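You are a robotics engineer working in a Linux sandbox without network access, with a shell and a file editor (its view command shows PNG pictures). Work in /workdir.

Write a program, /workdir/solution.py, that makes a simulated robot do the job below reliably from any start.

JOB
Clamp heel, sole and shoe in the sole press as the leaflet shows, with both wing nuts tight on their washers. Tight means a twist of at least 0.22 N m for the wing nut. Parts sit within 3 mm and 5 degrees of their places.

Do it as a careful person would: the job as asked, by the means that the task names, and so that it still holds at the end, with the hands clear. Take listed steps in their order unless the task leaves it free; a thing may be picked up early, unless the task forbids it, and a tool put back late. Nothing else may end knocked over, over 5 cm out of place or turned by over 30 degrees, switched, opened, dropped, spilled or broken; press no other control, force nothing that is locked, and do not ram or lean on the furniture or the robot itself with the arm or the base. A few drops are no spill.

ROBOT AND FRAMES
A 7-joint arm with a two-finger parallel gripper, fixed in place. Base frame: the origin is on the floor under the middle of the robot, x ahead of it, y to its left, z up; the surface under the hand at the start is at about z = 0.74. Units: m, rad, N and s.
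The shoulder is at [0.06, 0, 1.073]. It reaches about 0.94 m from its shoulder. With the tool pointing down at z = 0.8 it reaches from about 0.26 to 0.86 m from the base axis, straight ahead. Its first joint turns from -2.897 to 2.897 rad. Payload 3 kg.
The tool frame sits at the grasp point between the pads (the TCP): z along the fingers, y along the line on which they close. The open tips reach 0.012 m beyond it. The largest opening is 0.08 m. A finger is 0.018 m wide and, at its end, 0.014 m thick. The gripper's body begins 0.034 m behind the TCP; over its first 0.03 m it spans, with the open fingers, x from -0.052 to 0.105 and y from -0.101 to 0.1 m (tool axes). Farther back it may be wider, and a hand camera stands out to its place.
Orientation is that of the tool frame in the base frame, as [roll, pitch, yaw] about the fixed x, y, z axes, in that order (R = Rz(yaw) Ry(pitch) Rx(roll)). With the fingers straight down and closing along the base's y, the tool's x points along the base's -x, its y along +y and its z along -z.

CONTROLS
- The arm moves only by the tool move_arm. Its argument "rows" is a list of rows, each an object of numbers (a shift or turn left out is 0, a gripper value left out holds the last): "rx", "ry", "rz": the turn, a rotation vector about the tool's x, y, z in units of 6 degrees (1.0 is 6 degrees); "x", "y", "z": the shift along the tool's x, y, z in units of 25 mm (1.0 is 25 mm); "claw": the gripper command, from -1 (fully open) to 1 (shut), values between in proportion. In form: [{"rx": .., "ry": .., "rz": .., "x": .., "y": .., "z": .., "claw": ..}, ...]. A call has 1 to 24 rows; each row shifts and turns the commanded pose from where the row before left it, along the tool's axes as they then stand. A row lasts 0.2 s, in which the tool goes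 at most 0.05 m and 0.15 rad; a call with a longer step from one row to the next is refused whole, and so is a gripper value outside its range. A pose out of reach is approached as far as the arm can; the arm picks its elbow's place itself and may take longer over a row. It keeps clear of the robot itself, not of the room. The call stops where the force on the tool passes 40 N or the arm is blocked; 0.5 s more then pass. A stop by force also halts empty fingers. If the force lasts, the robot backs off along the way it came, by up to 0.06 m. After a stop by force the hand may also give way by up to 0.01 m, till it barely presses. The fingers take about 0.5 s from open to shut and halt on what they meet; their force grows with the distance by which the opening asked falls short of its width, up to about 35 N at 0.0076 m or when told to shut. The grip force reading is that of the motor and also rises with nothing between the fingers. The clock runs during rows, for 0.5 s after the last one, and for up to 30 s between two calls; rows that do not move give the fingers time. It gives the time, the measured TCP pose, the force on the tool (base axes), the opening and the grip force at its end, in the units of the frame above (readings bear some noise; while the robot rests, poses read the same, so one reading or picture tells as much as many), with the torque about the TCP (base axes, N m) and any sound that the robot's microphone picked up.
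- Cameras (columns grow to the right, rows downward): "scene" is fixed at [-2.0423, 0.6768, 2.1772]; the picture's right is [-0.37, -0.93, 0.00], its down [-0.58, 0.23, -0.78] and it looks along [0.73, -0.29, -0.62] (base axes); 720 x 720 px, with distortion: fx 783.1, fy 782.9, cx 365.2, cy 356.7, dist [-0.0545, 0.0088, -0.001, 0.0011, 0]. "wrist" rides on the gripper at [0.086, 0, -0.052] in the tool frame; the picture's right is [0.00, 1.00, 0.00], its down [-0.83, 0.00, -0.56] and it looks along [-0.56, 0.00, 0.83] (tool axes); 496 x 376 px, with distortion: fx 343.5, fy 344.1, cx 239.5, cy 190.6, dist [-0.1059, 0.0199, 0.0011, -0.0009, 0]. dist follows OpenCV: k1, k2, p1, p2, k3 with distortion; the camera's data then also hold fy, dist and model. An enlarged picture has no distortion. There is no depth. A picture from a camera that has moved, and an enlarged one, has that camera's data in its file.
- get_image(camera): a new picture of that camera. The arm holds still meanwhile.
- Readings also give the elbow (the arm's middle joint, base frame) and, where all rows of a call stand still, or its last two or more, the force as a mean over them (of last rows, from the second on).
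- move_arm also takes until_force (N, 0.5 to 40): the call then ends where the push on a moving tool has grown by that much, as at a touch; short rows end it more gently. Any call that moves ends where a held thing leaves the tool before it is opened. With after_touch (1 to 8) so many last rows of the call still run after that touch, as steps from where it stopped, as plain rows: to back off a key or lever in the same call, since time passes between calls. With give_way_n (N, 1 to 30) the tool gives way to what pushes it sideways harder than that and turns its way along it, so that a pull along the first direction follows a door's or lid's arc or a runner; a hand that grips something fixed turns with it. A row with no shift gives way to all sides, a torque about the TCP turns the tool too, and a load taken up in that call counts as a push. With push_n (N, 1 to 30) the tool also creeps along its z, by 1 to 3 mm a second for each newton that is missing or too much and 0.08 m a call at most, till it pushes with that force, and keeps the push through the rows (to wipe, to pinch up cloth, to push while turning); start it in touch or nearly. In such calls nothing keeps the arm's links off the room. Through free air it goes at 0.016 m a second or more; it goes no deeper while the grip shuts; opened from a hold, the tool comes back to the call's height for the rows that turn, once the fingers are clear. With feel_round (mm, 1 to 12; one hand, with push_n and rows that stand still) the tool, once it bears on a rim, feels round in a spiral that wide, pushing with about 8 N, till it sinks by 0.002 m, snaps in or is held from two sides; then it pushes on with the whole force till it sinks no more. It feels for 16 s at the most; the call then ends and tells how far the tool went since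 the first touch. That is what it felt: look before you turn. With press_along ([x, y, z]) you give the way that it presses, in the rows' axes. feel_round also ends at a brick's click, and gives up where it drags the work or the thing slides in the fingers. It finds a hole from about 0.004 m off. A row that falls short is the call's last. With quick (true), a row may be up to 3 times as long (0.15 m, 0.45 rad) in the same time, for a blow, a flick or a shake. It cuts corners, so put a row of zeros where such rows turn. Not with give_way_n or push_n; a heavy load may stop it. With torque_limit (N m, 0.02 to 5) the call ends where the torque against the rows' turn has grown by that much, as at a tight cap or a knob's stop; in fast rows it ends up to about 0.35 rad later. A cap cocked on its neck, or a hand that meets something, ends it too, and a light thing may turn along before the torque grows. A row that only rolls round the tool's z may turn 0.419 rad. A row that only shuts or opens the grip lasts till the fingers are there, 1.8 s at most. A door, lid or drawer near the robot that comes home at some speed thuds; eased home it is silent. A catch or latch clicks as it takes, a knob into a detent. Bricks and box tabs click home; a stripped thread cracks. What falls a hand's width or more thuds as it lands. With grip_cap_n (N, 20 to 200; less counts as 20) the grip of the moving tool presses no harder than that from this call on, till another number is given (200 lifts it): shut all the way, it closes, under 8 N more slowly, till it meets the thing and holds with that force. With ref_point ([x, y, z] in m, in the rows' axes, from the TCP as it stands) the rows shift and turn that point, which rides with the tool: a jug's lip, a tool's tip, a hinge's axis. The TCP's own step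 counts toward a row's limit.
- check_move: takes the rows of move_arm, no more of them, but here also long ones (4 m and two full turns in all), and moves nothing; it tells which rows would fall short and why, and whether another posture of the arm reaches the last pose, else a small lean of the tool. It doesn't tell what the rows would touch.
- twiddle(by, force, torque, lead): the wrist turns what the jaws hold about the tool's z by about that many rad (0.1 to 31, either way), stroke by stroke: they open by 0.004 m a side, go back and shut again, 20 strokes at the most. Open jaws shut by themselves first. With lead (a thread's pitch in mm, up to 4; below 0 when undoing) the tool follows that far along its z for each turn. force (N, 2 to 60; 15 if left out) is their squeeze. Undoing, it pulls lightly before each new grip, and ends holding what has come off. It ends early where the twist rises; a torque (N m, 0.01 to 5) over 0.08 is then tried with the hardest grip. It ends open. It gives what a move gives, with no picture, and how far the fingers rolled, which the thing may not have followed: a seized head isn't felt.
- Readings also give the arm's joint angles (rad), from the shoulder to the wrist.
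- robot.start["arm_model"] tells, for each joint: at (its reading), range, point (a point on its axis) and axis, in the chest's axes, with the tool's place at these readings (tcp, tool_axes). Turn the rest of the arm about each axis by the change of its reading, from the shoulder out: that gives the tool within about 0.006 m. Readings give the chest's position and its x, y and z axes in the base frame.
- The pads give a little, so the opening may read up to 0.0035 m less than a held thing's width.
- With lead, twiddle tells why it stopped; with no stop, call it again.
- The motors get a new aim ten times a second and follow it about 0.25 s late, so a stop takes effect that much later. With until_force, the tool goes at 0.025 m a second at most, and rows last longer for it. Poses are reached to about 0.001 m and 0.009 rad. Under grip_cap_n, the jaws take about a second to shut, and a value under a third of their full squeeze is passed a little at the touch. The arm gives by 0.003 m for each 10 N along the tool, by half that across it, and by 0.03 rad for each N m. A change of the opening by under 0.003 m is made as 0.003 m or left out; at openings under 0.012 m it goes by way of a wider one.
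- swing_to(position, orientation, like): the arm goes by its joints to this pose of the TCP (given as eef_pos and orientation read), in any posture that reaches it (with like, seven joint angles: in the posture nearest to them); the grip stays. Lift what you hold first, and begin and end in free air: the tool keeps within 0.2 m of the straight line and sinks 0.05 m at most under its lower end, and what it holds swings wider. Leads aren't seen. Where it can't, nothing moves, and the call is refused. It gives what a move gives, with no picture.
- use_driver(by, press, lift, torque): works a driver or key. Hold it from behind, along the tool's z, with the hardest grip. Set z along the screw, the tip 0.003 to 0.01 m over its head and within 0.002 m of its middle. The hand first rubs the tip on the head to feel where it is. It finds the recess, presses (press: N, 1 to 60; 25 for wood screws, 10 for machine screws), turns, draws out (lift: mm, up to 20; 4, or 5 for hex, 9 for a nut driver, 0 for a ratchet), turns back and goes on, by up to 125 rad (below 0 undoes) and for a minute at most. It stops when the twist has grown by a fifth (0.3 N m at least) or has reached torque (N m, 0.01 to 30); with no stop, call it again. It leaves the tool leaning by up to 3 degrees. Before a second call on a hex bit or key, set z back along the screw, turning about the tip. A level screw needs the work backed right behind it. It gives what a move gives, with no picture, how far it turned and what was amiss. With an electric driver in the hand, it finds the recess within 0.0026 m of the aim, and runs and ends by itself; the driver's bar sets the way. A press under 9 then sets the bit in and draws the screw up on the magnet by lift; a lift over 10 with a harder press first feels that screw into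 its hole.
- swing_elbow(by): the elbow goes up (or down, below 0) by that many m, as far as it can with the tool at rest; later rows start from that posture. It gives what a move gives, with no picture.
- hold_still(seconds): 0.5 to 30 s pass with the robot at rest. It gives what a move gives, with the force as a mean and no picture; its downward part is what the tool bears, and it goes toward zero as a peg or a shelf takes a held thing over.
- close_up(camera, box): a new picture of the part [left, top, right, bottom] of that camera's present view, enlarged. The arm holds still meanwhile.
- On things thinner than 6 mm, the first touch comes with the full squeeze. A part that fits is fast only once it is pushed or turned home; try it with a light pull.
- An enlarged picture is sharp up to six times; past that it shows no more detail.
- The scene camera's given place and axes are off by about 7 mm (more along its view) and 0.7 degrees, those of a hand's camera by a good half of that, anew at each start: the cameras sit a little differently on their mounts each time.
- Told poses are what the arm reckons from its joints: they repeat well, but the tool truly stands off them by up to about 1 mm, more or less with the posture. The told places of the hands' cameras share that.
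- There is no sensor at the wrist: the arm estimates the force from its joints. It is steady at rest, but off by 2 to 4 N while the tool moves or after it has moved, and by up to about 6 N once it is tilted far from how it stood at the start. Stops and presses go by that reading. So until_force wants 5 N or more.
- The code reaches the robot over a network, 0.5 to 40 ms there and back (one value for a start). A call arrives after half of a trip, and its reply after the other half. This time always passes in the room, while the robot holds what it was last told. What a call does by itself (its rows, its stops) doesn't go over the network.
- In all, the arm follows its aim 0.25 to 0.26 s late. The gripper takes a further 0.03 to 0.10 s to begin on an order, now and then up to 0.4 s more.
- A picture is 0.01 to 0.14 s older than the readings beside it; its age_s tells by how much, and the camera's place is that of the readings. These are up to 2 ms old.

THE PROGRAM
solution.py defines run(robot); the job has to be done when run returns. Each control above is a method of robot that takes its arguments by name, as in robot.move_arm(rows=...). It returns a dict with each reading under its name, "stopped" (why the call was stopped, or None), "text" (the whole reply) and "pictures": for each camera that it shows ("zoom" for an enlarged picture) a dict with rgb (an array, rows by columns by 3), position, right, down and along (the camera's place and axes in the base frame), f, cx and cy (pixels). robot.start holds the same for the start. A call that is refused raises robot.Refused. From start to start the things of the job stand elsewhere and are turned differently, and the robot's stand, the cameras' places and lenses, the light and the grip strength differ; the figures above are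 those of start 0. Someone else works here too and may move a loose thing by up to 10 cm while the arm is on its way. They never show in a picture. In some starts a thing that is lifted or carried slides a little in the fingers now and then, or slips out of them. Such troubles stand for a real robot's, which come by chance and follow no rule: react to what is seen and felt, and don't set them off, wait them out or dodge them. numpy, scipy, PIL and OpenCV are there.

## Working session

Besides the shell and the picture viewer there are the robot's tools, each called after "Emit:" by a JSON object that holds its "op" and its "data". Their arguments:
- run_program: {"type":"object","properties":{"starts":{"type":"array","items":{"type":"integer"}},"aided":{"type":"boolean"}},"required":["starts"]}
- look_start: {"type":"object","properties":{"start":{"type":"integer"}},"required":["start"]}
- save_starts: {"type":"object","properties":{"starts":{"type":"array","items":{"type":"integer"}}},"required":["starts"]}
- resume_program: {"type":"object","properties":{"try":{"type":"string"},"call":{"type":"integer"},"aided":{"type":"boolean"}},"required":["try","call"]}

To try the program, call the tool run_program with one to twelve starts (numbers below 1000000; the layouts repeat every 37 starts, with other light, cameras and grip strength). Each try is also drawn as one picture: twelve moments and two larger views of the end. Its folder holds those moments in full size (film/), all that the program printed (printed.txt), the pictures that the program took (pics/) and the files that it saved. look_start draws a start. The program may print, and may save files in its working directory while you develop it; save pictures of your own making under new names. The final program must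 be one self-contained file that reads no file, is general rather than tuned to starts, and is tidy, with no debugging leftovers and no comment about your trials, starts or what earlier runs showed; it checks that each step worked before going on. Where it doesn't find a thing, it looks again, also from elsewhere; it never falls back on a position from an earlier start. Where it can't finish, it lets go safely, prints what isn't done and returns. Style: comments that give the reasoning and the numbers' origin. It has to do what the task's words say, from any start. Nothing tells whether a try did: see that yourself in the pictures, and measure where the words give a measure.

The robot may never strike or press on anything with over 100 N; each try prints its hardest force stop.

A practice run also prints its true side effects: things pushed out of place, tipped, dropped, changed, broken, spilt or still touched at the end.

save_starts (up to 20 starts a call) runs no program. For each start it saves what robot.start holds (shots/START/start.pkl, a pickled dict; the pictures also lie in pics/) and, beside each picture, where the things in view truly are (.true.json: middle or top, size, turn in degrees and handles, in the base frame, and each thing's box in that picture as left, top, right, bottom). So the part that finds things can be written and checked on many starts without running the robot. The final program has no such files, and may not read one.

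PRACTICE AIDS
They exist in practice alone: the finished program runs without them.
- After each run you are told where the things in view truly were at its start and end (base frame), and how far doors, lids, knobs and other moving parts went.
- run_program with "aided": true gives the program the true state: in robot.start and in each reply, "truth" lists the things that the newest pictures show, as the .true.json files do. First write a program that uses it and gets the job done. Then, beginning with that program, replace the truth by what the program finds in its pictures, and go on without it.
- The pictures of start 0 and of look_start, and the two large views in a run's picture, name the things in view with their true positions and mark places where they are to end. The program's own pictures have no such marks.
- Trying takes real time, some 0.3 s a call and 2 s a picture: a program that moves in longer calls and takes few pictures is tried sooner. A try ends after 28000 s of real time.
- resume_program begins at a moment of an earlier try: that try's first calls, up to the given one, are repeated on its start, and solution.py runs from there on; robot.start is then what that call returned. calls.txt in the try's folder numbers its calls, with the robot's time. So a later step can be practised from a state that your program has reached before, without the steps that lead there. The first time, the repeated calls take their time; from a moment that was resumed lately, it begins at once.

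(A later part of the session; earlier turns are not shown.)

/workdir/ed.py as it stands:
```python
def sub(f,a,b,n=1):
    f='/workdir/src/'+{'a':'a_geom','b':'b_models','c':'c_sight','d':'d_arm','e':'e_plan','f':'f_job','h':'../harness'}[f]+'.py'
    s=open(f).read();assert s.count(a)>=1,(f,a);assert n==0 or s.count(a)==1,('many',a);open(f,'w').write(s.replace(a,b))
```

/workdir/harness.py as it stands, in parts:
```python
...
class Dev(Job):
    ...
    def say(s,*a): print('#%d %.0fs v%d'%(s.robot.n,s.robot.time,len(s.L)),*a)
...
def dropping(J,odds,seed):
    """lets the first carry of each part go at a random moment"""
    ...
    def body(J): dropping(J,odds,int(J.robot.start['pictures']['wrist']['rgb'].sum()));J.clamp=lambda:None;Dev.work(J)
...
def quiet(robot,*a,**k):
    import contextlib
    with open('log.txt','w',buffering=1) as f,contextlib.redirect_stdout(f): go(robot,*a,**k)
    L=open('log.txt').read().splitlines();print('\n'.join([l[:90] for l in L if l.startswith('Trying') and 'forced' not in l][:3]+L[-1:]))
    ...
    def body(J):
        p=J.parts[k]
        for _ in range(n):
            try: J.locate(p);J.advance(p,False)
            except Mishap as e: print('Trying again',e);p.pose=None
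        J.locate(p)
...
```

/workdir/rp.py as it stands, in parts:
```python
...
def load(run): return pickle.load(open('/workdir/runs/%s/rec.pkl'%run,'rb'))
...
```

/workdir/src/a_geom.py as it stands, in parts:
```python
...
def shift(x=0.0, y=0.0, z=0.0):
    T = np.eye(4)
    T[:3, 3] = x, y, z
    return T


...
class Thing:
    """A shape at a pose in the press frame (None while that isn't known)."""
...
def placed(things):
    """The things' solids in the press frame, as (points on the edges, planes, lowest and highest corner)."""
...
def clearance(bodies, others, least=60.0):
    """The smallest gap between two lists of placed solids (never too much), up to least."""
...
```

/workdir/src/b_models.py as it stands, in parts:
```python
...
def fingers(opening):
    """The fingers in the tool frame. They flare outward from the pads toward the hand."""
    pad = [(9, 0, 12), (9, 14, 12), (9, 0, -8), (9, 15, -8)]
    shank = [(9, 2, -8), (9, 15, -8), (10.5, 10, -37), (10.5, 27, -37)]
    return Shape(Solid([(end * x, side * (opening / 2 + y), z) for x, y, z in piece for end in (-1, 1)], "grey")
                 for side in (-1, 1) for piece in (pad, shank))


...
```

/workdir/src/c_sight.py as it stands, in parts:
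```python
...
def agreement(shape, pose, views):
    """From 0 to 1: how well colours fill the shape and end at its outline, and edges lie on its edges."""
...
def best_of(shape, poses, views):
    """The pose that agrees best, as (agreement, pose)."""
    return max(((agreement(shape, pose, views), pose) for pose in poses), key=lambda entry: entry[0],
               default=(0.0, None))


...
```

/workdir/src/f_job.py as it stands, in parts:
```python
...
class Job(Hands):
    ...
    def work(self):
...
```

View /workdir/m.png

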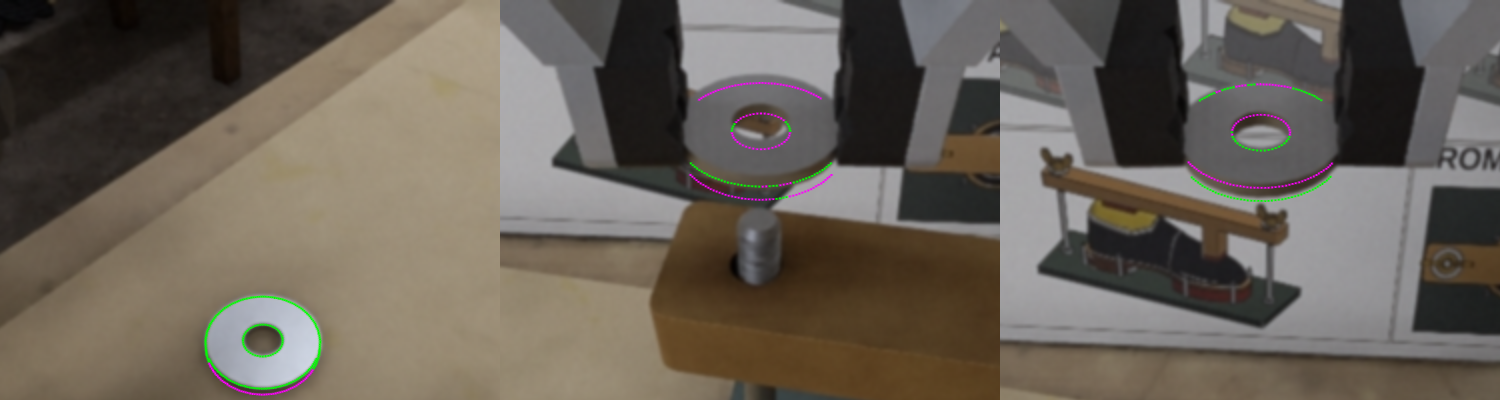

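```bash
cd /workdir && python - <<'E'
from ed import sub
sub('f','''        slid = [fit(shape, shift(z=z) @ held, riding, (6, 1, 6, 1, 10, 3), reach, about=np.eye(4))
                for z, reach in ((0, 2), (2, 2), (0, 6), (4, 10))]
        score, pose = best_of(shape, slid, riding)
        self.load.pose = pose if score > max(0.5, agreement(shape, steady, riding) + 0.05) else steady
        self.sure_of_load = agreement(shape, self.load.pose, riding)
''','''        slid = [fit(shape, shift(x, 0, z) @ held, riding, (6, 1, 6, 1, 10, 3), reach, about=np.eye(4))
                for x, z, reach in ((0, 0, 2), (-3, 0, 2), (3, 0, 2), (0, 2, 2), (0, 0, 6), (0, 4, 10))]
        pads = placed([Thing(fingers(round(self.arm.opening)), np.eye(4))])
        score, pose = best_of(shape, [T for T in slid if clearance(pads, placed([Thing(shape, T)])) < 1], riding)
        self.load.pose = pose if score > max(0.5, agreement(shape, steady, riding) + 0.05) else steady
''')
sub('h',"s.say('  load %.2f'%getattr(s,'sure_of_load',0),","s.say('  load',")
sub('h',"rng.integers(2,22)","rng.integers(2,23)")
sub('h',"def droptest(odds):\n    def body(J): dropping(J,odds,int(J.robot.start['pictures']['wrist']['rgb'].sum()));J.clamp=lambda:None;Dev.work(J)",
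"def droptest(odds,upto=8):\n    def body(J): dropping(J,odds,int(J.robot.start['pictures']['wrist']['rgb'].sum()));J.clamp=lambda:None;b=J.bring;J.bring=lambda p,aside=False:(aside or J.parts.index(p)<upto) and b(p,aside);Dev.work(J)")
E
cat > solution.py <<'E'
import sys; sys.path.insert(0,"/workdir")
from harness import *
def run(robot): quiet(robot,droptest(dict(heel=0.5,sole=1,shoe=1),3))
E
```

```text
(no output)
```

Emit:
{"op": "run_program", "data": {"starts": [38,39,40,43,45,46,52,54,55,58], "aided": true}}

```text
start 38: the program ran to its end; ended at 769 s after 323 calls; force stops 0; side effects: none; picture: runs/033_start38/film.png
truly, at the start (base frame, m): heel block middle [0.552, -0.269, 0.765], turned 0.0 degrees; leather sole middle [0.482, 0.355, 0.76], turned 0.0 degrees; small patent shoe middle [0.482, 0.24, 0.784], turned 0.0 degrees; press bar middle [0.342, 0.014, 0.785], turned 100.0 degrees; press washer middle [0.552, -0.355, 0.758], turned -90.0 degrees; press washer middle [0.492, -0.355, 0.758], turned -90.0 degrees; wing nut middle [0.311, -0.195, 0.755], turned 4.0 degrees; wing nut middle [0.434, -0.343, 0.76], turned -105.0 degrees; press board middle [0.482, -0.01, 0.772], turned -90.0 degrees; sole press middle [0.542, -0.01, 0.821], turned -90.0 degrees
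truly, at the end (base frame, m): heel block middle [0.543, 0.078, 0.771], turned -90.0 degrees; leather sole middle [0.543, -0.01, 0.782], turned -90.0 degrees; small patent shoe middle [0.543, -0.009, 0.82], turned -90.0 degrees; press bar middle [0.475, 0.24, 0.769], turned 0.0 degrees; press washer middle [0.552, -0.355, 0.758], turned -90.0 degrees; press washer middle [0.492, -0.355, 0.758], turned -90.0 degrees; wing nut middle [0.311, -0.195, 0.755], turned 4.0 degrees; wing nut middle [0.434, -0.343, 0.76], turned -105.0 degrees; sole press middle [0.542, -0.01, 0.821], turned -90.0 degrees; press board middle [0.482, -0.01, 0.772], turned -90.0 degrees; sole press leaflet middle [0.821, -0.017, 0.873], turned -101.0 degrees
Trying again: a move was stopped in row 11: the held thing left the tool.
#321 762s v81 DONE

start 39: the program ran to its end; ended at 523 s after 221 calls; force stops 0; side effects: none; picture: runs/033_start39/film.png
truly, at the start (base frame, m): heel block middle [0.651, 0.2, 0.765], turned 45.0 degrees; leather sole middle [0.16, 0.592, 0.76], turned 45.0 degrees; small patent shoe middle [0.242, 0.511, 0.784], turned 45.0 degrees; press bar middle [0.341, 0.256, 0.789], turned -45.0 degrees; press washer middle [0.712, 0.139, 0.758], turned -45.0 degrees; press washer middle [0.67, 0.097, 0.758], turned -45.0 degrees; wing nut middle [0.573, 0.132, 0.76], turned 138.0 degrees; wing nut middle [0.721, 0.233, 0.76], turned 1.0 degrees
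truly, at the end (base frame, m): heel block middle [0.4, 0.438, 0.771], turned -45.0 degrees; leather sole middle [0.461, 0.376, 0.782], turned -45.0 degrees; small patent shoe middle [0.461, 0.375, 0.82], turned -45.0 degrees; press bar middle [0.341, 0.256, 0.789], turned -45.0 degrees; press washer middle [0.67, 0.097, 0.758], turned -45.0 degrees; wing nut middle [0.573, 0.132, 0.76], turned 138.0 degrees; wing nut middle [0.721, 0.233, 0.76], turned 1.0 degrees; sole press middle [0.461, 0.376, 0.821], turned -45.0 degrees; press board middle [0.419, 0.334, 0.772], turned -45.0 degrees; sole press leaflet middle [0.66, 0.549, 0.873], turned -55.0 degrees
#219 510s v60 DONE

start 40: the program ran to its end; ended at 994 s after 477 calls; force stops 1, the hardest at 40 N; side effects: none; picture: runs/033_start40/film.png
truly, at the start (base frame, m): heel block middle [0.616, 0.448, 0.765], turned 45.0 degrees; leather sole middle [0.124, 0.84, 0.76], turned 45.0 degrees; small patent shoe middle [0.206, 0.758, 0.784], turned 45.0 degrees; press bar middle [0.305, 0.504, 0.789], turned -45.0 degrees; press washer middle [0.677, 0.387, 0.758], turned -45.0 degrees; press washer middle [0.634, 0.345, 0.758], turned -45.0 degrees; wing nut middle [0.444, 0.274, 0.751], turned -39.0 degrees; wing nut middle [0.724, 0.305, 0.748], turned 58.0 degrees; yellow left-foot shoe last middle [0.713, -0.274, 1.074], turned 141.0 degrees
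truly, at the end (base frame, m): heel block middle [0.364, 0.686, 0.771], turned -45.0 degrees; leather sole middle [0.427, 0.624, 0.782], turned -45.0 degrees; small patent shoe middle [0.426, 0.623, 0.82], turned -46.0 degrees; press bar middle [0.305, 0.504, 0.789], turned -45.0 degrees; press washer middle [0.677, 0.387, 0.758], turned -45.0 degrees; press washer middle [0.634, 0.345, 0.758], turned -45.0 degrees; wing nut middle [0.444, 0.274, 0.751], turned -39.0 degrees; wing nut middle [0.724, 0.305, 0.748], turned 58.0 degrees; sole press middle [0.425, 0.624, 0.821], turned -45.0 degrees; press board middle [0.383, 0.581, 0.772], turned -45.0 degrees; sole press leaflet middle [0.636, 0.775, 0.873], turned -40.0 degrees; brown carton front bottom flap middle [0.378, 0.69, 0.598], turned to 0.0 degrees (shut 90.0, open 0.0)
truly, parts that move: brown carton front bottom flap turns from 90 (shut) to 0 (open) degrees: 0 at the start, 0 to 0 on the way, 0 at the end
Trying again: the shoe is no longer where it was.
#475 991s v108 NOT DONE the shoe could not be fitted

start 43: the program ran to its end; ended at 629 s after 280 calls; force stops 0; side effects: none; picture: runs/033_start43/film.png
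truly, at the start (base frame, m): heel block middle [0.666, 0.336, 0.761], turned -154.0 degrees; leather sole middle [0.16, 0.663, 0.76], turned 45.0 degrees; small patent shoe middle [0.242, 0.581, 0.784], turned 45.0 degrees; press bar middle [0.341, 0.327, 0.789], turned -45.0 degrees; press washer middle [0.712, 0.21, 0.758], turned -45.0 degrees; press washer middle [0.67, 0.168, 0.758], turned -45.0 degrees; wing nut middle [0.386, 0.212, 0.76], turned -15.0 degrees; wing nut middle [0.769, 0.245, 0.76], turned 45.0 degrees; sole press middle [0.461, 0.447, 0.821], turned -45.0 degrees; press board middle [0.419, 0.404, 0.772], turned -45.0 degrees; sole press leaflet middle [0.666, 0.647, 0.873], turned -26.0 degrees
truly, at the end (base frame, m): heel block middle [0.4, 0.508, 0.771], turned -45.0 degrees; leather sole middle [0.461, 0.447, 0.782], turned -45.0 degrees; small patent shoe middle [0.462, 0.447, 0.82], turned -45.0 degrees; press bar middle [0.517, 0.208, 0.769], turned 105.0 degrees; press washer middle [0.712, 0.21, 0.758], turned -45.0 degrees; press washer middle [0.67, 0.168, 0.758], turned -45.0 degrees; wing nut middle [0.386, 0.212, 0.76], turned -15.0 degrees; wing nut middle [0.769, 0.245, 0.76], turned 45.0 degrees; sole press middle [0.461, 0.447, 0.821], turned -45.0 degrees; press board middle [0.419, 0.404, 0.772], turned -45.0 degrees; sole press leaflet middle [0.666, 0.647, 0.873], turned -26.0 degrees
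#278 622s v73 DONE

start 45: the program ran to its end; ended at 687 s after 311 calls; force stops 0; side effects: none; picture: runs/033_start45/film.png
truly, at the start (base frame, m): heel block middle [0.698, 0.313, 0.757], turned 80.0 degrees; leather sole middle [0.16, 0.663, 0.76], turned 45.0 degrees; small patent shoe middle [0.242, 0.581, 0.784], turned 45.0 degrees; press bar middle [0.372, 0.319, 0.769], turned 156.0 degrees; press washer middle [0.712, 0.21, 0.758], turned -45.0 degrees; press washer middle [0.67, 0.168, 0.758], turned -45.0 degrees; wing nut middle [0.486, 0.117, 0.76], turned -171.0 degrees; wing nut middle [0.642, 0.038, 0.76], turned 119.0 degrees
truly, at the end (base frame, m): heel block middle [0.4, 0.51, 0.771], turned -45.0 degrees; leather sole middle [0.461, 0.447, 0.782], turned -45.0 degrees; small patent shoe middle [0.462, 0.446, 0.82], turned -45.0 degrees; press bar middle [0.408, 0.318, 0.769], turned -15.0 degrees; press washer middle [0.712, 0.21, 0.758], turned -45.0 degrees; press washer middle [0.67, 0.168, 0.758], turned -45.0 degrees; wing nut middle [0.486, 0.117, 0.76], turned -171.0 degrees; wing nut middle [0.642, 0.038, 0.76], turned 119.0 degrees; sole press middle [0.461, 0.447, 0.821], turned -45.0 degrees; press board middle [0.419, 0.404, 0.772], turned -45.0 degrees; sole press leaflet middle [0.567, 0.683, 0.873], turned -38.0 degrees
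#309 679s v78 DONE

start 46: the program ran to its end; ended at 483 s after 213 calls; force stops 0; side effects: none; picture: runs/033_start46/film.png
truly, at the start (base frame, m): heel block middle [0.73, 0.23, 0.757], turned 173.0 degrees; leather sole middle [0.196, 0.557, 0.76], turned 45.0 degrees; small patent shoe middle [0.277, 0.475, 0.784], turned 45.0 degrees; press bar middle [0.376, 0.221, 0.789], turned -45.0 degrees; press washer middle [0.747, 0.104, 0.758], turned -45.0 degrees; press washer middle [0.705, 0.062, 0.758], turned -45.0 degrees; wing nut middle [0.538, -0.03, 0.754], turned 35.0 degrees; wing nut middle [0.611, -0.035, 0.76], turned 153.0 degrees; press board middle [0.454, 0.298, 0.772], turned -45.0 degrees; sole press middle [0.496, 0.341, 0.821], turned -45.0 degrees
truly, at the end (base frame, m): heel block middle [0.435, 0.402, 0.771], turned -45.0 degrees; leather sole middle [0.498, 0.341, 0.782], turned -45.0 degrees; small patent shoe middle [0.497, 0.34, 0.82], turned -46.0 degrees; press bar middle [0.378, 0.221, 0.789], turned -43.0 degrees; press washer middle [0.747, 0.104, 0.758], turned -45.0 degrees; press washer middle [0.705, 0.062, 0.758], turned -45.0 degrees; wing nut middle [0.538, -0.031, 0.754], turned 35.0 degrees; wing nut middle [0.611, -0.035, 0.76], turned 153.0 degrees; sole press middle [0.496, 0.341, 0.821], turned -45.0 degrees; press board middle [0.454, 0.298, 0.772], turned -45.0 degrees; sole press leaflet middle [0.635, 0.588, 0.873], turned -58.0 degrees
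#211 470s v56 DONE

start 52: the program ran to its end; ended at 616 s after 265 calls; force stops 0; side effects: none; picture: runs/033_start52/film.png
truly, at the start (base frame, m): heel block middle [0.698, 0.321, 0.757], turned 46.0 degrees; leather sole middle [0.16, 0.663, 0.76], turned 45.0 degrees; small patent shoe middle [0.242, 0.581, 0.784], turned 45.0 degrees; press bar middle [0.341, 0.327, 0.789], turned -45.0 degrees; press washer middle [0.712, 0.21, 0.758], turned -45.0 degrees; press washer middle [0.67, 0.168, 0.758], turned -45.0 degrees; wing nut middle [0.364, 0.217, 0.751], turned 123.0 degrees; wing nut middle [0.619, 0.055, 0.76], turned 40.0 degrees; press board middle [0.419, 0.404, 0.772], turned -45.0 degrees; sole press middle [0.461, 0.447, 0.821], turned -45.0 degrees
truly, at the end (base frame, m): heel block middle [0.4, 0.51, 0.771], turned -45.0 degrees; leather sole middle [0.462, 0.447, 0.782], turned -46.0 degrees; small patent shoe middle [0.463, 0.447, 0.82], turned -45.0 degrees; press bar middle [0.341, 0.327, 0.789], turned -45.0 degrees; press washer middle [0.712, 0.21, 0.758], turned -45.0 degrees; press washer middle [0.67, 0.168, 0.758], turned -45.0 degrees; wing nut middle [0.364, 0.217, 0.751], turned 123.0 degrees; wing nut middle [0.619, 0.055, 0.76], turned 40.0 degrees; sole press middle [0.461, 0.447, 0.821], turned -45.0 degrees; press board middle [0.419, 0.404, 0.772], turned -45.0 degrees; sole press leaflet middle [0.673, 0.62, 0.873], turned -43.0 degrees
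Trying again: the shoe is no longer where it was.
#263 606s v72 DONE

start 54: the program ran to its end; ended at 872 s after 387 calls; force stops 0; side effects: none; picture: runs/033_start54/film.png
truly, at the start (base frame, m): heel block middle [0.679, 0.268, 0.764], turned 103.0 degrees; leather sole middle [0.196, 0.628, 0.76], turned 45.0 degrees; small patent shoe middle [0.248, 0.489, 0.784], turned -131.0 degrees; press bar middle [0.376, 0.291, 0.789], turned -45.0 degrees; press washer middle [0.747, 0.175, 0.758], turned -45.0 degrees; press washer middle [0.705, 0.132, 0.758], turned -45.0 degrees; wing nut middle [0.598, 0.184, 0.76], turned -133.0 degrees; wing nut middle [0.65, -0.018, 0.76], turned -85.0 degrees; sole press middle [0.496, 0.412, 0.821], turned -45.0 degrees; press board middle [0.454, 0.369, 0.772], turned -45.0 degrees; sole press leaflet middle [0.648, 0.628, 0.873], turned -54.0 degrees
truly, at the end (base frame, m): heel block middle [0.436, 0.473, 0.771], turned -45.0 degrees; leather sole middle [0.497, 0.411, 0.782], turned -45.0 degrees; small patent shoe middle [0.496, 0.413, 0.82], turned -45.0 degrees; press bar middle [0.397, 0.261, 0.789], turned -40.0 degrees; press washer middle [0.705, 0.132, 0.758], turned -45.0 degrees; wing nut middle [0.598, 0.184, 0.76], turned -133.0 degrees; wing nut middle [0.65, -0.018, 0.76], turned -85.0 degrees; sole press middle [0.496, 0.412, 0.821], turned -45.0 degrees; press board middle [0.454, 0.369, 0.772], turned -45.0 degrees; sole press leaflet middle [0.648, 0.628, 0.873], turned -54.0 degrees
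Trying again: the heel is no longer where it was.
Trying again: the heel did not go down.
Trying again: a move was stopped in row 4: the held thing left the tool.
#385 862s v99 DONE

start 55: the program ran to its end; ended at 883 s after 387 calls; force stops 0; side effects: none; picture: runs/033_start55/film.png
truly, at the start (base frame, m): heel block middle [0.791, 0.201, 0.761], turned 47.0 degrees; leather sole middle [0.266, 0.557, 0.76], turned 45.0 degrees; small patent shoe middle [0.354, 0.502, 0.784], turned 47.0 degrees; press bar middle [0.447, 0.221, 0.789], turned -45.0 degrees; press washer middle [0.818, 0.104, 0.758], turned -45.0 degrees; press washer middle [0.776, 0.062, 0.758], turned -45.0 degrees; wing nut middle [0.51, 0.07, 0.751], turned 170.0 degrees; wing nut middle [0.742, -0.066, 0.76], turned 3.0 degrees
truly, at the end (base frame, m): heel block middle [0.507, 0.404, 0.771], turned -46.0 degrees; leather sole middle [0.568, 0.34, 0.782], turned -45.0 degrees; small patent shoe middle [0.566, 0.341, 0.82], turned -46.0 degrees; press bar middle [0.445, 0.216, 0.789], turned -47.0 degrees; wing nut middle [0.51, 0.07, 0.751], turned 170.0 degrees; wing nut middle [0.742, -0.066, 0.76], turned 3.0 degrees; sole press middle [0.567, 0.341, 0.821], turned -45.0 degrees; press board middle [0.525, 0.298, 0.772], turned -45.0 degrees; sole press leaflet middle [0.807, 0.482, 0.873], turned -58.0 degrees
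Trying again: the heel is no longer where it was.
Trying again: a move was stopped in row 4: the held thing left the tool.
Trying again: the heel is no longer where it was.
#385 873s v107 DONE

start 58: the program ran to its end; ended at 452 s after 196 calls; force stops 0; side effects: none; picture: runs/033_start58/film.png
truly, at the start (base frame, m): heel block middle [0.715, 0.193, 0.762], turned 153.0 degrees; leather sole middle [0.196, 0.557, 0.76], turned 45.0 degrees; small patent shoe middle [0.277, 0.475, 0.784], turned 45.0 degrees; press bar middle [0.376, 0.221, 0.789], turned -45.0 degrees; press washer middle [0.705, 0.062, 0.758], turned -45.0 degrees; sole press middle [0.496, 0.341, 0.821], turned -45.0 degrees; press board middle [0.454, 0.298, 0.772], turned -45.0 degrees; sole press leaflet middle [0.693, 0.514, 0.873], turned -44.0 degrees
truly, at the end (base frame, m): heel block middle [0.436, 0.404, 0.771], turned -45.0 degrees; leather sole middle [0.497, 0.341, 0.782], turned -45.0 degrees; small patent shoe middle [0.498, 0.34, 0.82], turned -45.0 degrees; press bar middle [0.376, 0.221, 0.789], turned -45.0 degrees; wing nut middle [0.564, -0.056, 0.751], turned 131.0 degrees; wing nut middle [0.603, -0.026, 0.76], turned 159.0 degrees; sole press middle [0.496, 0.341, 0.821], turned -45.0 degrees; press board middle [0.454, 0.298, 0.772], turned -45.0 degrees; sole press leaflet middle [0.693, 0.514, 0.873], turned -44.0 degrees
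#194 442s v54 DONE
```

```bash
cd /workdir && ls runs | tail -15 && wc -l src/*.py && cut -c1-170 runs/033_start40/log.txt | grep -v "^ *$" | head -150
```

```text
031_start70
031_start71
031_start72
031_start73
032_start69
033_start38
033_start39
033_start40
033_start43
033_start45
033_start46
033_start52
033_start54
033_start55
033_start58
   206 src/a_geom.py
   104 src/b_models.py
   339 src/c_sight.py
   192 src/d_arm.py
   372 src/e_plan.py
   627 src/f_job.py
  1840 total
   #7 STOP stopped in row 10: the arm was blocked; the commanded pose is now the measured one
#19 31s v8 cal True (426.2 624.7 749.1 y-45.0 t0.0) [ 1.6 -2.  -6.1]
#22 40s v9 leaflet (42.0 255.1 -9.0 y5.3 t0.0) [(array([ 42.3, 254.6, 123.9]), 5)]
#30 54s v13   fixtures (0.0 0.0 0.0 y0.0 t0.0) (1.3 -1.0 0.0 y-0.0 t0.0)
#30 54s v13 survey [[260, 10], [-366, -59], [-251, -60], [0, -169], [345, -50], [345, 10], [437, -15], [260, -235]]
#30 54s v13 LOCATE heel
#36 89s v16 inspect heel True 0.90 (260.2 9.1 8.5 y89.9 t0.0) truth-[-0.4 -0.  -0.6] y90 t0
#36 89s v16 pick heel w58 c10 tw186 ln0 
#47 110s v17   picked [ 0.3  0.1 -0.1] [259.2  14.7  35.9] h-90.1 F[ 0.3  0.3 -0.2] M0.14 o56.9 q3 0.8
#47 110s v17 put (-87.0 0.0 14.6 y0.0 t0.0) ln0
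#50 118s v18   load [-0.2  0.1  0.3] [-0. -0. -0.] truth-[ 0.7 -0.5 -1. ] y-0 t1
#50 118s v18   refit (-0.6 -0.4 -0.1 y-0.0 t0.0)
#55 127s v18   down (-85.9 -0.6 14.5 y-0.2 t0.4) [-80.6  -0.   29.9] h179.8 F[-1.2 -0.6  1.5] M0.21 o56.9 q3 0.6
#57 130s v18 LOCATE heel
#63 139s v21   refit (0.5 0.3 -0.1 y-0.0 t0.0)
#63 139s v21 inspect heel True 0.84 (-87.3 -0.8 14.6 y-0.3 t0.0) truth-[ 0.8 -1.1 -0.6] y0 t0
#63 139s v21 LOCATE sole
#72 156s v24 inspect sole True 0.93 (-365.6 -60.3 8.5 y90.2 t0.0) truth-[-0.2 -1.  -0.5] y90 t0
#72 156s v24 pick sole w53 c19 tw138 ln10 
#83 183s v25   picked [-0.2 -0.5 -0. ] [-369.2 -103.7   29.1] h-89.8 F[-1.6  1.3  1.4] M0.17 o54.5 q3 0.1
#83 183s v25 put (0.0 0.0 30.5 y0.0 t0.0) ln10
#84 185s v25 DROP put sole [-348.   -80.9   84.2]
#85 186s v25   travel failed (-298.4 83.4 -62.4 y-62.3 t9.4) [-347.7  -80.9   84.7] h-116.9 F[0.5 0.1 0.2] M0.11 o80.0 q3 0.1 [1.508, 1.4, 0.052, 0.408, -0.178, 1.29, -1.
#85 186s v25   down None [-347.7  -80.9   84.7] h-116.9 F[0.5 0.1 0.2] M0.11 o80.0 q3 0.1
Trying again: a move was forced drop.
#87 189s v25 LOCATE sole
#99 209s v29   fixtures (-0.0 0.0 0.0 y-0.0 t0.0) (0.0 0.0 0.0 y0.0 t0.0)
#99 209s v29   fitted 1 1 0.81
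#99 209s v29 survey [[-87, 0], [-350, -37], [-252, -60], [0, -170], [348, -55], [346, 11], [437, -13], [261, -234]]
#106 242s v32 inspect sole True 0.92 (-349.9 -37.7 8.4 y69.4 t0.0) truth-[ 0.4 -0.3 -0.4] y69 t0
#106 242s v32 pick sole w58 c20 tw-65 ln10 tips
#118 267s v33   picked [-0.3 -0.3  0.1] [-383.2 -122.5   33.5] h69.4 F[-0.3 -0.3 -1.1] M0.05 o56.2 q3 0.0
#118 267s v33 put (250.0 -150.0 0.0 y150.0 t0.0) ln10
#121 278s v34   load [-0.8 -0.   0.1] [-0.  0.  0.] truth-[-0.4 -0.3 -0.4] y150 t1
   #126 STOP stopped in row 7: the force on the tool passed its limit at 40 N (the readings are from after the stop); the c
#126 283s v34   short 4.7 [ 328.3 -196.    14.7] h150.3 F[-0.2 -0.4  0.5] M0.21 o56.2 q3 0.4
#126 283s v34   down (249.6 -150.7 1.1 y150.3 t0.4) [ 328.3 -196.    14.7] h150.3 F[-0.2 -0.4  0.5] M0.21 o56.2 q3 0.4
#128 287s v34 LOCATE sole
#134 297s v37 inspect sole True 0.94 (249.7 -150.2 0.2 y150.1 t0.0) truth-[-0.3 -1.6 -0.1] y150 t0
#134 297s v37 pick sole w53 c8 tw68 ln0 tips
#143 314s v38   short 2.6 [ 260.1 -161.3   13.1] h150.0 F[-1.  -1.   1.9] M0.19 o70.5 q3 0.4
#146 318s v38   picked [-0.3 -0.1 -0.1] [ 260.4 -161.7   25.8] h150.0 F[-1.4  0.5 -0.1] M0.17 o53.7 q3 0.5
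#146 318s v38 put (0.0 0.0 30.5 y0.0 t0.0) ln0
#149 325s v39   load [0.5 0.1 0.1] [-0.   0.  -0.1] truth-[ 0.7 -0.7 -0.9] y0 t0
#149 325s v39   refit (0.0 -0.0 -0.0 y0.0 t0.0)
#154 333s v39   down (0.4 0.3 30.5 y0.4 t0.1) [-14.1   4.7  43.7] h0.3 F[-1.7 -0.6  0.9] M0.19 o53.6 q3 0.1
#156 337s v39 LOCATE sole
#162 347s v42   refit (-0.2 0.1 0.1 y-0.1 t0.0)
#162 347s v42 inspect sole True 0.89 (0.4 0.6 30.5 y0.6 t0.0) truth-[ 0.2 -1.2 -0.5] y0 t0
#162 347s v42 LOCATE shoe
#168 358s v45 inspect shoe True 0.80 (-250.1 -60.3 0.4 y90.0 t0.0) truth-[ 0.5 -1.9  0.1] y90 t0
#168 358s v45 pick shoe w46 c5 tw144 ln0 tips
#180 388s v46   picked [ 0.4 -0.6  0. ] [-251.2  -96.2   47.4] h-89.9 F[-1.9  1.2 -2.6] M0.17 o44.9 q3 0.7
#180 388s v46 put (0.0 0.0 36.3 y0.0 t0.0) ln0
#181 391s v46 DROP put shoe [-264.5 -120.4  198.1]
#182 392s v46   travel failed (-228.7 122.1 -94.7 y-37.8 t0.3) [-263.7 -119.9  198. ] h-142.2 F[-1.4  0.   1.3] M0.20 o79.8 q3 0.7 [0.932, 0.846, 0.738, 1.335, -0.572, 1.
#182 392s v46   down None [-263.7 -119.9  198. ] h-142.2 F[-1.4  0.   1.3] M0.20 o79.8 q3 0.7
Trying again: a move was forced drop.
#184 395s v46 LOCATE shoe
#192 410s v50   fixtures (0.0 0.0 0.0 y0.0 t0.0) (0.0 0.0 0.0 y0.0 t0.0)
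#192 410s v50   fitted 2 2 0.83
#192 410s v50 survey [[-87, 0], [0, 1], [-250, -99], [1, -170], [349, -55], [346, 11], [437, -14], [261, -234]]
#198 440s v53 inspect shoe True 0.87 (-248.4 -99.9 7.0 y45.0 t4.4) truth-[ 0.3 -1.3  0.5] y45 t5
#198 440s v53 pick shoe w46 c6 tw96 ln4 tips
Trying again: the shoe is no longer where it was.
#203 456s v54 LOCATE shoe
#211 471s v58   fixtures (0.0 0.0 0.0 y0.0 t0.0) (0.0 0.0 0.0 y0.0 t0.0)
#211 471s v58   fitted 2 2 0.82
#211 471s v58 survey [[-87, 0], [0, 1], [-278, -109], [1, -169], [346, -49], [346, 11], [438, -13], [261, -234]]
#217 503s v61 inspect shoe True 0.85 (-278.1 -111.1 0.2 y44.6 t0.0) truth-[-0.3 -0.5  0.3] y45 t0
#217 503s v61 pick shoe w46 c5 tw94 ln0 tips
#229 534s v62   picked [-0.5 -0.8 -0. ] [-306.1 -134.1   48.9] h-135.5 F[-0.2 -0.5 -1.8] M0.06 o44.9 q3 0.6
#229 534s v62 put (0.0 0.0 36.3 y0.0 t0.0) ln0
#232 540s v63   load [0. 0. 0.] [0. 0. 0.] truth-[0.8 0.2 0.2] y0 t0
#232 540s v63   refit (-0.0 -0.1 0.0 y-0.0 t0.0)
#237 548s v63   down (-0.3 -0.1 36.4 y0.0 t0.1) [-35.3   2.1  73.4] h-180.0 F[1.1 0.7 2.9] M0.18 o44.9 q3 0.4
#239 552s v63 LOCATE shoe
#245 561s v66   refit (0.1 0.2 -0.0 y0.0 t0.0)
#245 561s v66 inspect shoe True 0.82 (0.0 2.2 36.3 y0.2 t3.1) truth-[-0.1 -1.8  0.2] y0 t0
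#245 561s v66 pick shoe w46 c6 tw73 ln3 tips
#256 588s v67   picked [-0.2 -0.2 -0.1] [-34.7   2.1  95.1] h179.9 F[ 0.9  0.4 -3.5] M0.10 o44.9 q3 0.5
#256 588s v67 put (0.0 0.0 36.3 y0.0 t0.0) ln0
#258 590s v68   load [0. 0. 0.] [ 0.  0. -0.] truth-[ 0.7 -0.2  0.5] y-1 t3
#258 590s v68   refit (0.1 -0.2 0.0 y-0.0 t0.0)
#263 596s v68   short 4.3 [-35.5   2.7  75. ] h179.8 F[ 0.5 -0.5 -0.2] M0.16 o44.9 q3 0.4
#263 596s v68   down (-0.4 0.5 38.1 y-0.2 t0.3) [-35.5   2.7  75. ] h179.8 F[ 0.5 -0.5 -0.2] M0.16 o44.9 q3 0.4
#265 600s v68 LOCATE shoe
#271 609s v71   refit (-0.0 0.1 0.0 y0.0 t0.0)
#271 609s v71 inspect shoe True 0.82 (-0.0 2.0 36.8 y-1.3 t2.9) truth-[-0.6 -0.8 -0.2] y-1 t0
#271 609s v71 pick shoe w46 c6 tw71 ln3 tips
#282 635s v72   picked [-0.7  0.  -0.1] [-34.7   3.3  95.9] h178.6 F[-1.5  0.9 -2.7] M0.11 o44.9 q3 0.5
#282 635s v72 put (0.0 0.0 36.3 y0.0 t0.0) ln0
#284 636s v73   load [0. 0. 0.] [-0.  0. -0.] truth-[ 0.8 -0.1 -1.2] y0 t3
#284 636s v73   refit (-0.0 -0.0 0.0 y-0.0 t0.0)
#289 644s v73   short 4.3 [-35.2   2.7  74.9] h-179.9 F[-1.1  0.6 -1.2] M0.15 o44.9 q3 0.5
#289 644s v73   down (-0.2 0.8 38.0 y0.1 t0.3) [-35.2   2.7  74.9] h-179.9 F[-1.1  0.6 -1.2] M0.15 o44.9 q3 0.5
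#291 647s v73 LOCATE shoe
#297 657s v76   refit (-0.2 -0.0 0.0 y0.0 t0.0)
#297 657s v76 inspect shoe True 0.83 (-0.3 2.6 36.2 y-1.1 t3.2) truth-[-0.3 -1.2  0.3] y-1 t0
#297 657s v76 pick shoe w46 c6 tw72 ln3 tips
#308 684s v77   picked [-0.8 -0.4 -0.1] [-35.4   3.4  94.9] h178.8 F[ 0.  -0.8 -3. ] M0.24 o44.9 q3 0.5
#308 684s v77 put (0.0 0.0 36.3 y0.0 t0.0) ln0
#310 686s v78   load [0. 0. 0.] [ 0. -0. -0.] truth-[ 1.2  0.1 -1.4] y0 t3
#310 686s v78   refit (0.0 0.0 -0.0 y-0.0 t0.0)
#316 694s v78   short 3.7 [-35.7   2.7  74.4] h-179.9 F[-0.3 -0.7 -1.3] M0.32 o44.9 q3 0.5
#316 694s v78   down (-0.8 0.7 37.4 y0.1 t0.3) [-35.7   2.7  74.4] h-179.9 F[-0.3 -0.7 -1.3] M0.32 o44.9 q3 0.5
#318 698s v78 LOCATE shoe
#324 707s v81   refit (0.5 0.1 -0.0 y0.0 t0.0)
#324 707s v81 inspect shoe True 0.83 (0.3 2.2 36.1 y-1.1 t2.6) truth-[ 0.1 -1.3  0.4] y-1 t0
#324 707s v81 pick shoe w46 c6 tw72 ln3 tips
#335 733s v82   picked [-0.3 -0.3 -0. ] [-33.5   3.   94.3] h179.1 F[ 0.7  0.2 -2.9] M0.08 o44.7 q3 0.5
#335 733s v82 put (0.0 0.0 36.3 y0.0 t0.0) ln0
#337 734s v83   load [0. 0. 0.] [0. 0. 0.] truth-[-1.2 -0.3  1. ] y-1 t3
#337 734s v83   refit (-0.0 -0.2 0.0 y-0.0 t0.0)
#342 742s v83   short 3.6 [-35.7   2.7  74.6] h-180.0 F[ 1.4 -1.  -0.9] M0.26 o44.6 q3 0.5
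#342 742s v83   down (-0.5 0.9 37.6 y0.0 t0.7) [-35.7   2.7  74.6] h-180.0 F[ 1.4 -1.  -0.9] M0.26 o44.6 q3 0.5
#344 745s v83 LOCATE shoe
#350 754s v86   refit (-0.6 0.2 0.0 y-0.0 t0.0)
#350 754s v86 inspect shoe True 0.83 (-1.3 2.1 36.3 y-0.9 t2.7) truth-[ 0.1 -1.9  0.2] y-1 t0
#350 754s v86 pick shoe w46 c6 tw72 ln3 tips
#361 780s v87   picked [-0.8 -0.4 -0.1] [-36.4   3.7  95.2] h178.7 F[ 1.2  0.1 -2.7] M0.20 o44.9 q3 0.5
#361 780s v87 put (0.0 0.0 36.3 y0.0 t0.0) ln0
#363 781s v88   load [0. 0. 0.] [-0.  0.  0.] truth-[ 1.5 -0.2 -0.8] y0 t3
#363 781s v88   refit (0.0 0.1 -0.0 y-0.0 t0.0)
#368 788s v88   short 4.1 [-35.5   2.3  74.8] h-179.8 F[ 1.1 -0.8  0. ] M0.33 o44.9 q3 0.5
#368 788s v88   down (-0.5 0.4 37.9 y0.2 t0.2) [-35.5   2.3  74.8] h-179.8 F[ 1.1 -0.8  0. ] M0.33 o44.9 q3 0.5
#370 791s v88 LOCATE shoe
#376 801s v91   refit (0.3 -0.1 -0.0 y0.0 t0.0)
#376 801s v91 inspect shoe True 0.80 (-0.3 1.8 36.1 y-1.1 t3.1) truth-[ 0.1 -1.3  0.5] y-1 t0
#376 801s v91 pick shoe w46 c6 tw72 ln3 tips
#387 826s v92   picked [-0.2 -0.1 -0.1] [-35.1   3.1  94.4] h179.0 F[ 0.7  2.2 -2.8] M0.10 o44.9 q3 0.5
#387 826s v92 put (0.0 0.0 36.3 y0.0 t0.0) ln0
#389 828s v93   load [0. 0. 0.] [ 0.  0. -0.] truth-[ 0.1 -1.  -0.7] y-1 t3
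#389 828s v93   refit (-0.0 -0.1 0.0 y-0.0 t0.0)
#394 835s v93   short 4.3 [-35.6   2.5  74.9] h179.8 F[-0.8  0.1 -1.1] M0.15 o44.7 q3 0.5
#394 835s v93   down (-0.5 0.3 38.1 y-0.2 t0.2) [-35.6   2.5  74.9] h179.8 F[-0.8  0.1 -1.1] M0.15 o44.7 q3 0.5
#396 838s v93 LOCATE shoe
#402 848s v96   refit (0.1 0.1 -0.0 y-0.0 t0.0)
#402 848s v96 inspect shoe True 0.83 (-1.0 1.7 36.0 y-1.7 t3.3) truth-[-0.5 -1.   0.5] y-2 t0
#402 848s v96 pick shoe w46 c6 tw71 ln3 tips
#414 879s v97   picked [-0.5 -0.1 -0. ] [-36.4   2.4  96.3] h178.7 F[-0.5 -0.1 -3.1] M0.10 o44.7 q3 0.5
#414 879s v97 put (0.0 0.0 36.3 y0.0 t0.0) ln0
#416 880s v98   load [0. 0. 0.] [-0.  0.  0.] truth-[ 0.8 -0.2 -3. ] y-1 t5
#416 880s v98   refit (0.0 0.0 -0.0 y-0.0 t0.0)
#421 888s v98   short 4.1 [-34.8   2.7  75.2] h-179.9 F[ 0.  -2.1 -0.5] M0.11 o44.7 q3 0.5
#421 888s v98   down (0.1 0.7 37.9 y0.1 t0.2) [-34.8   2.7  75.2] h-179.9 F[ 0.  -2.1 -0.5] M0.11 o44.7 q3 0.5
#423 891s v98 LOCATE shoe
#429 901s v101   refit (-0.2 -0.1 0.0 y0.0 t0.0)
#429 901s v101 inspect shoe True 0.84 (-0.1 1.8 36.1 y-1.4 t2.8) truth-[ 0.2 -1.4  0.4] y-1 t0
#429 901s v101 pick shoe w46 c6 tw71 ln3 tips
```

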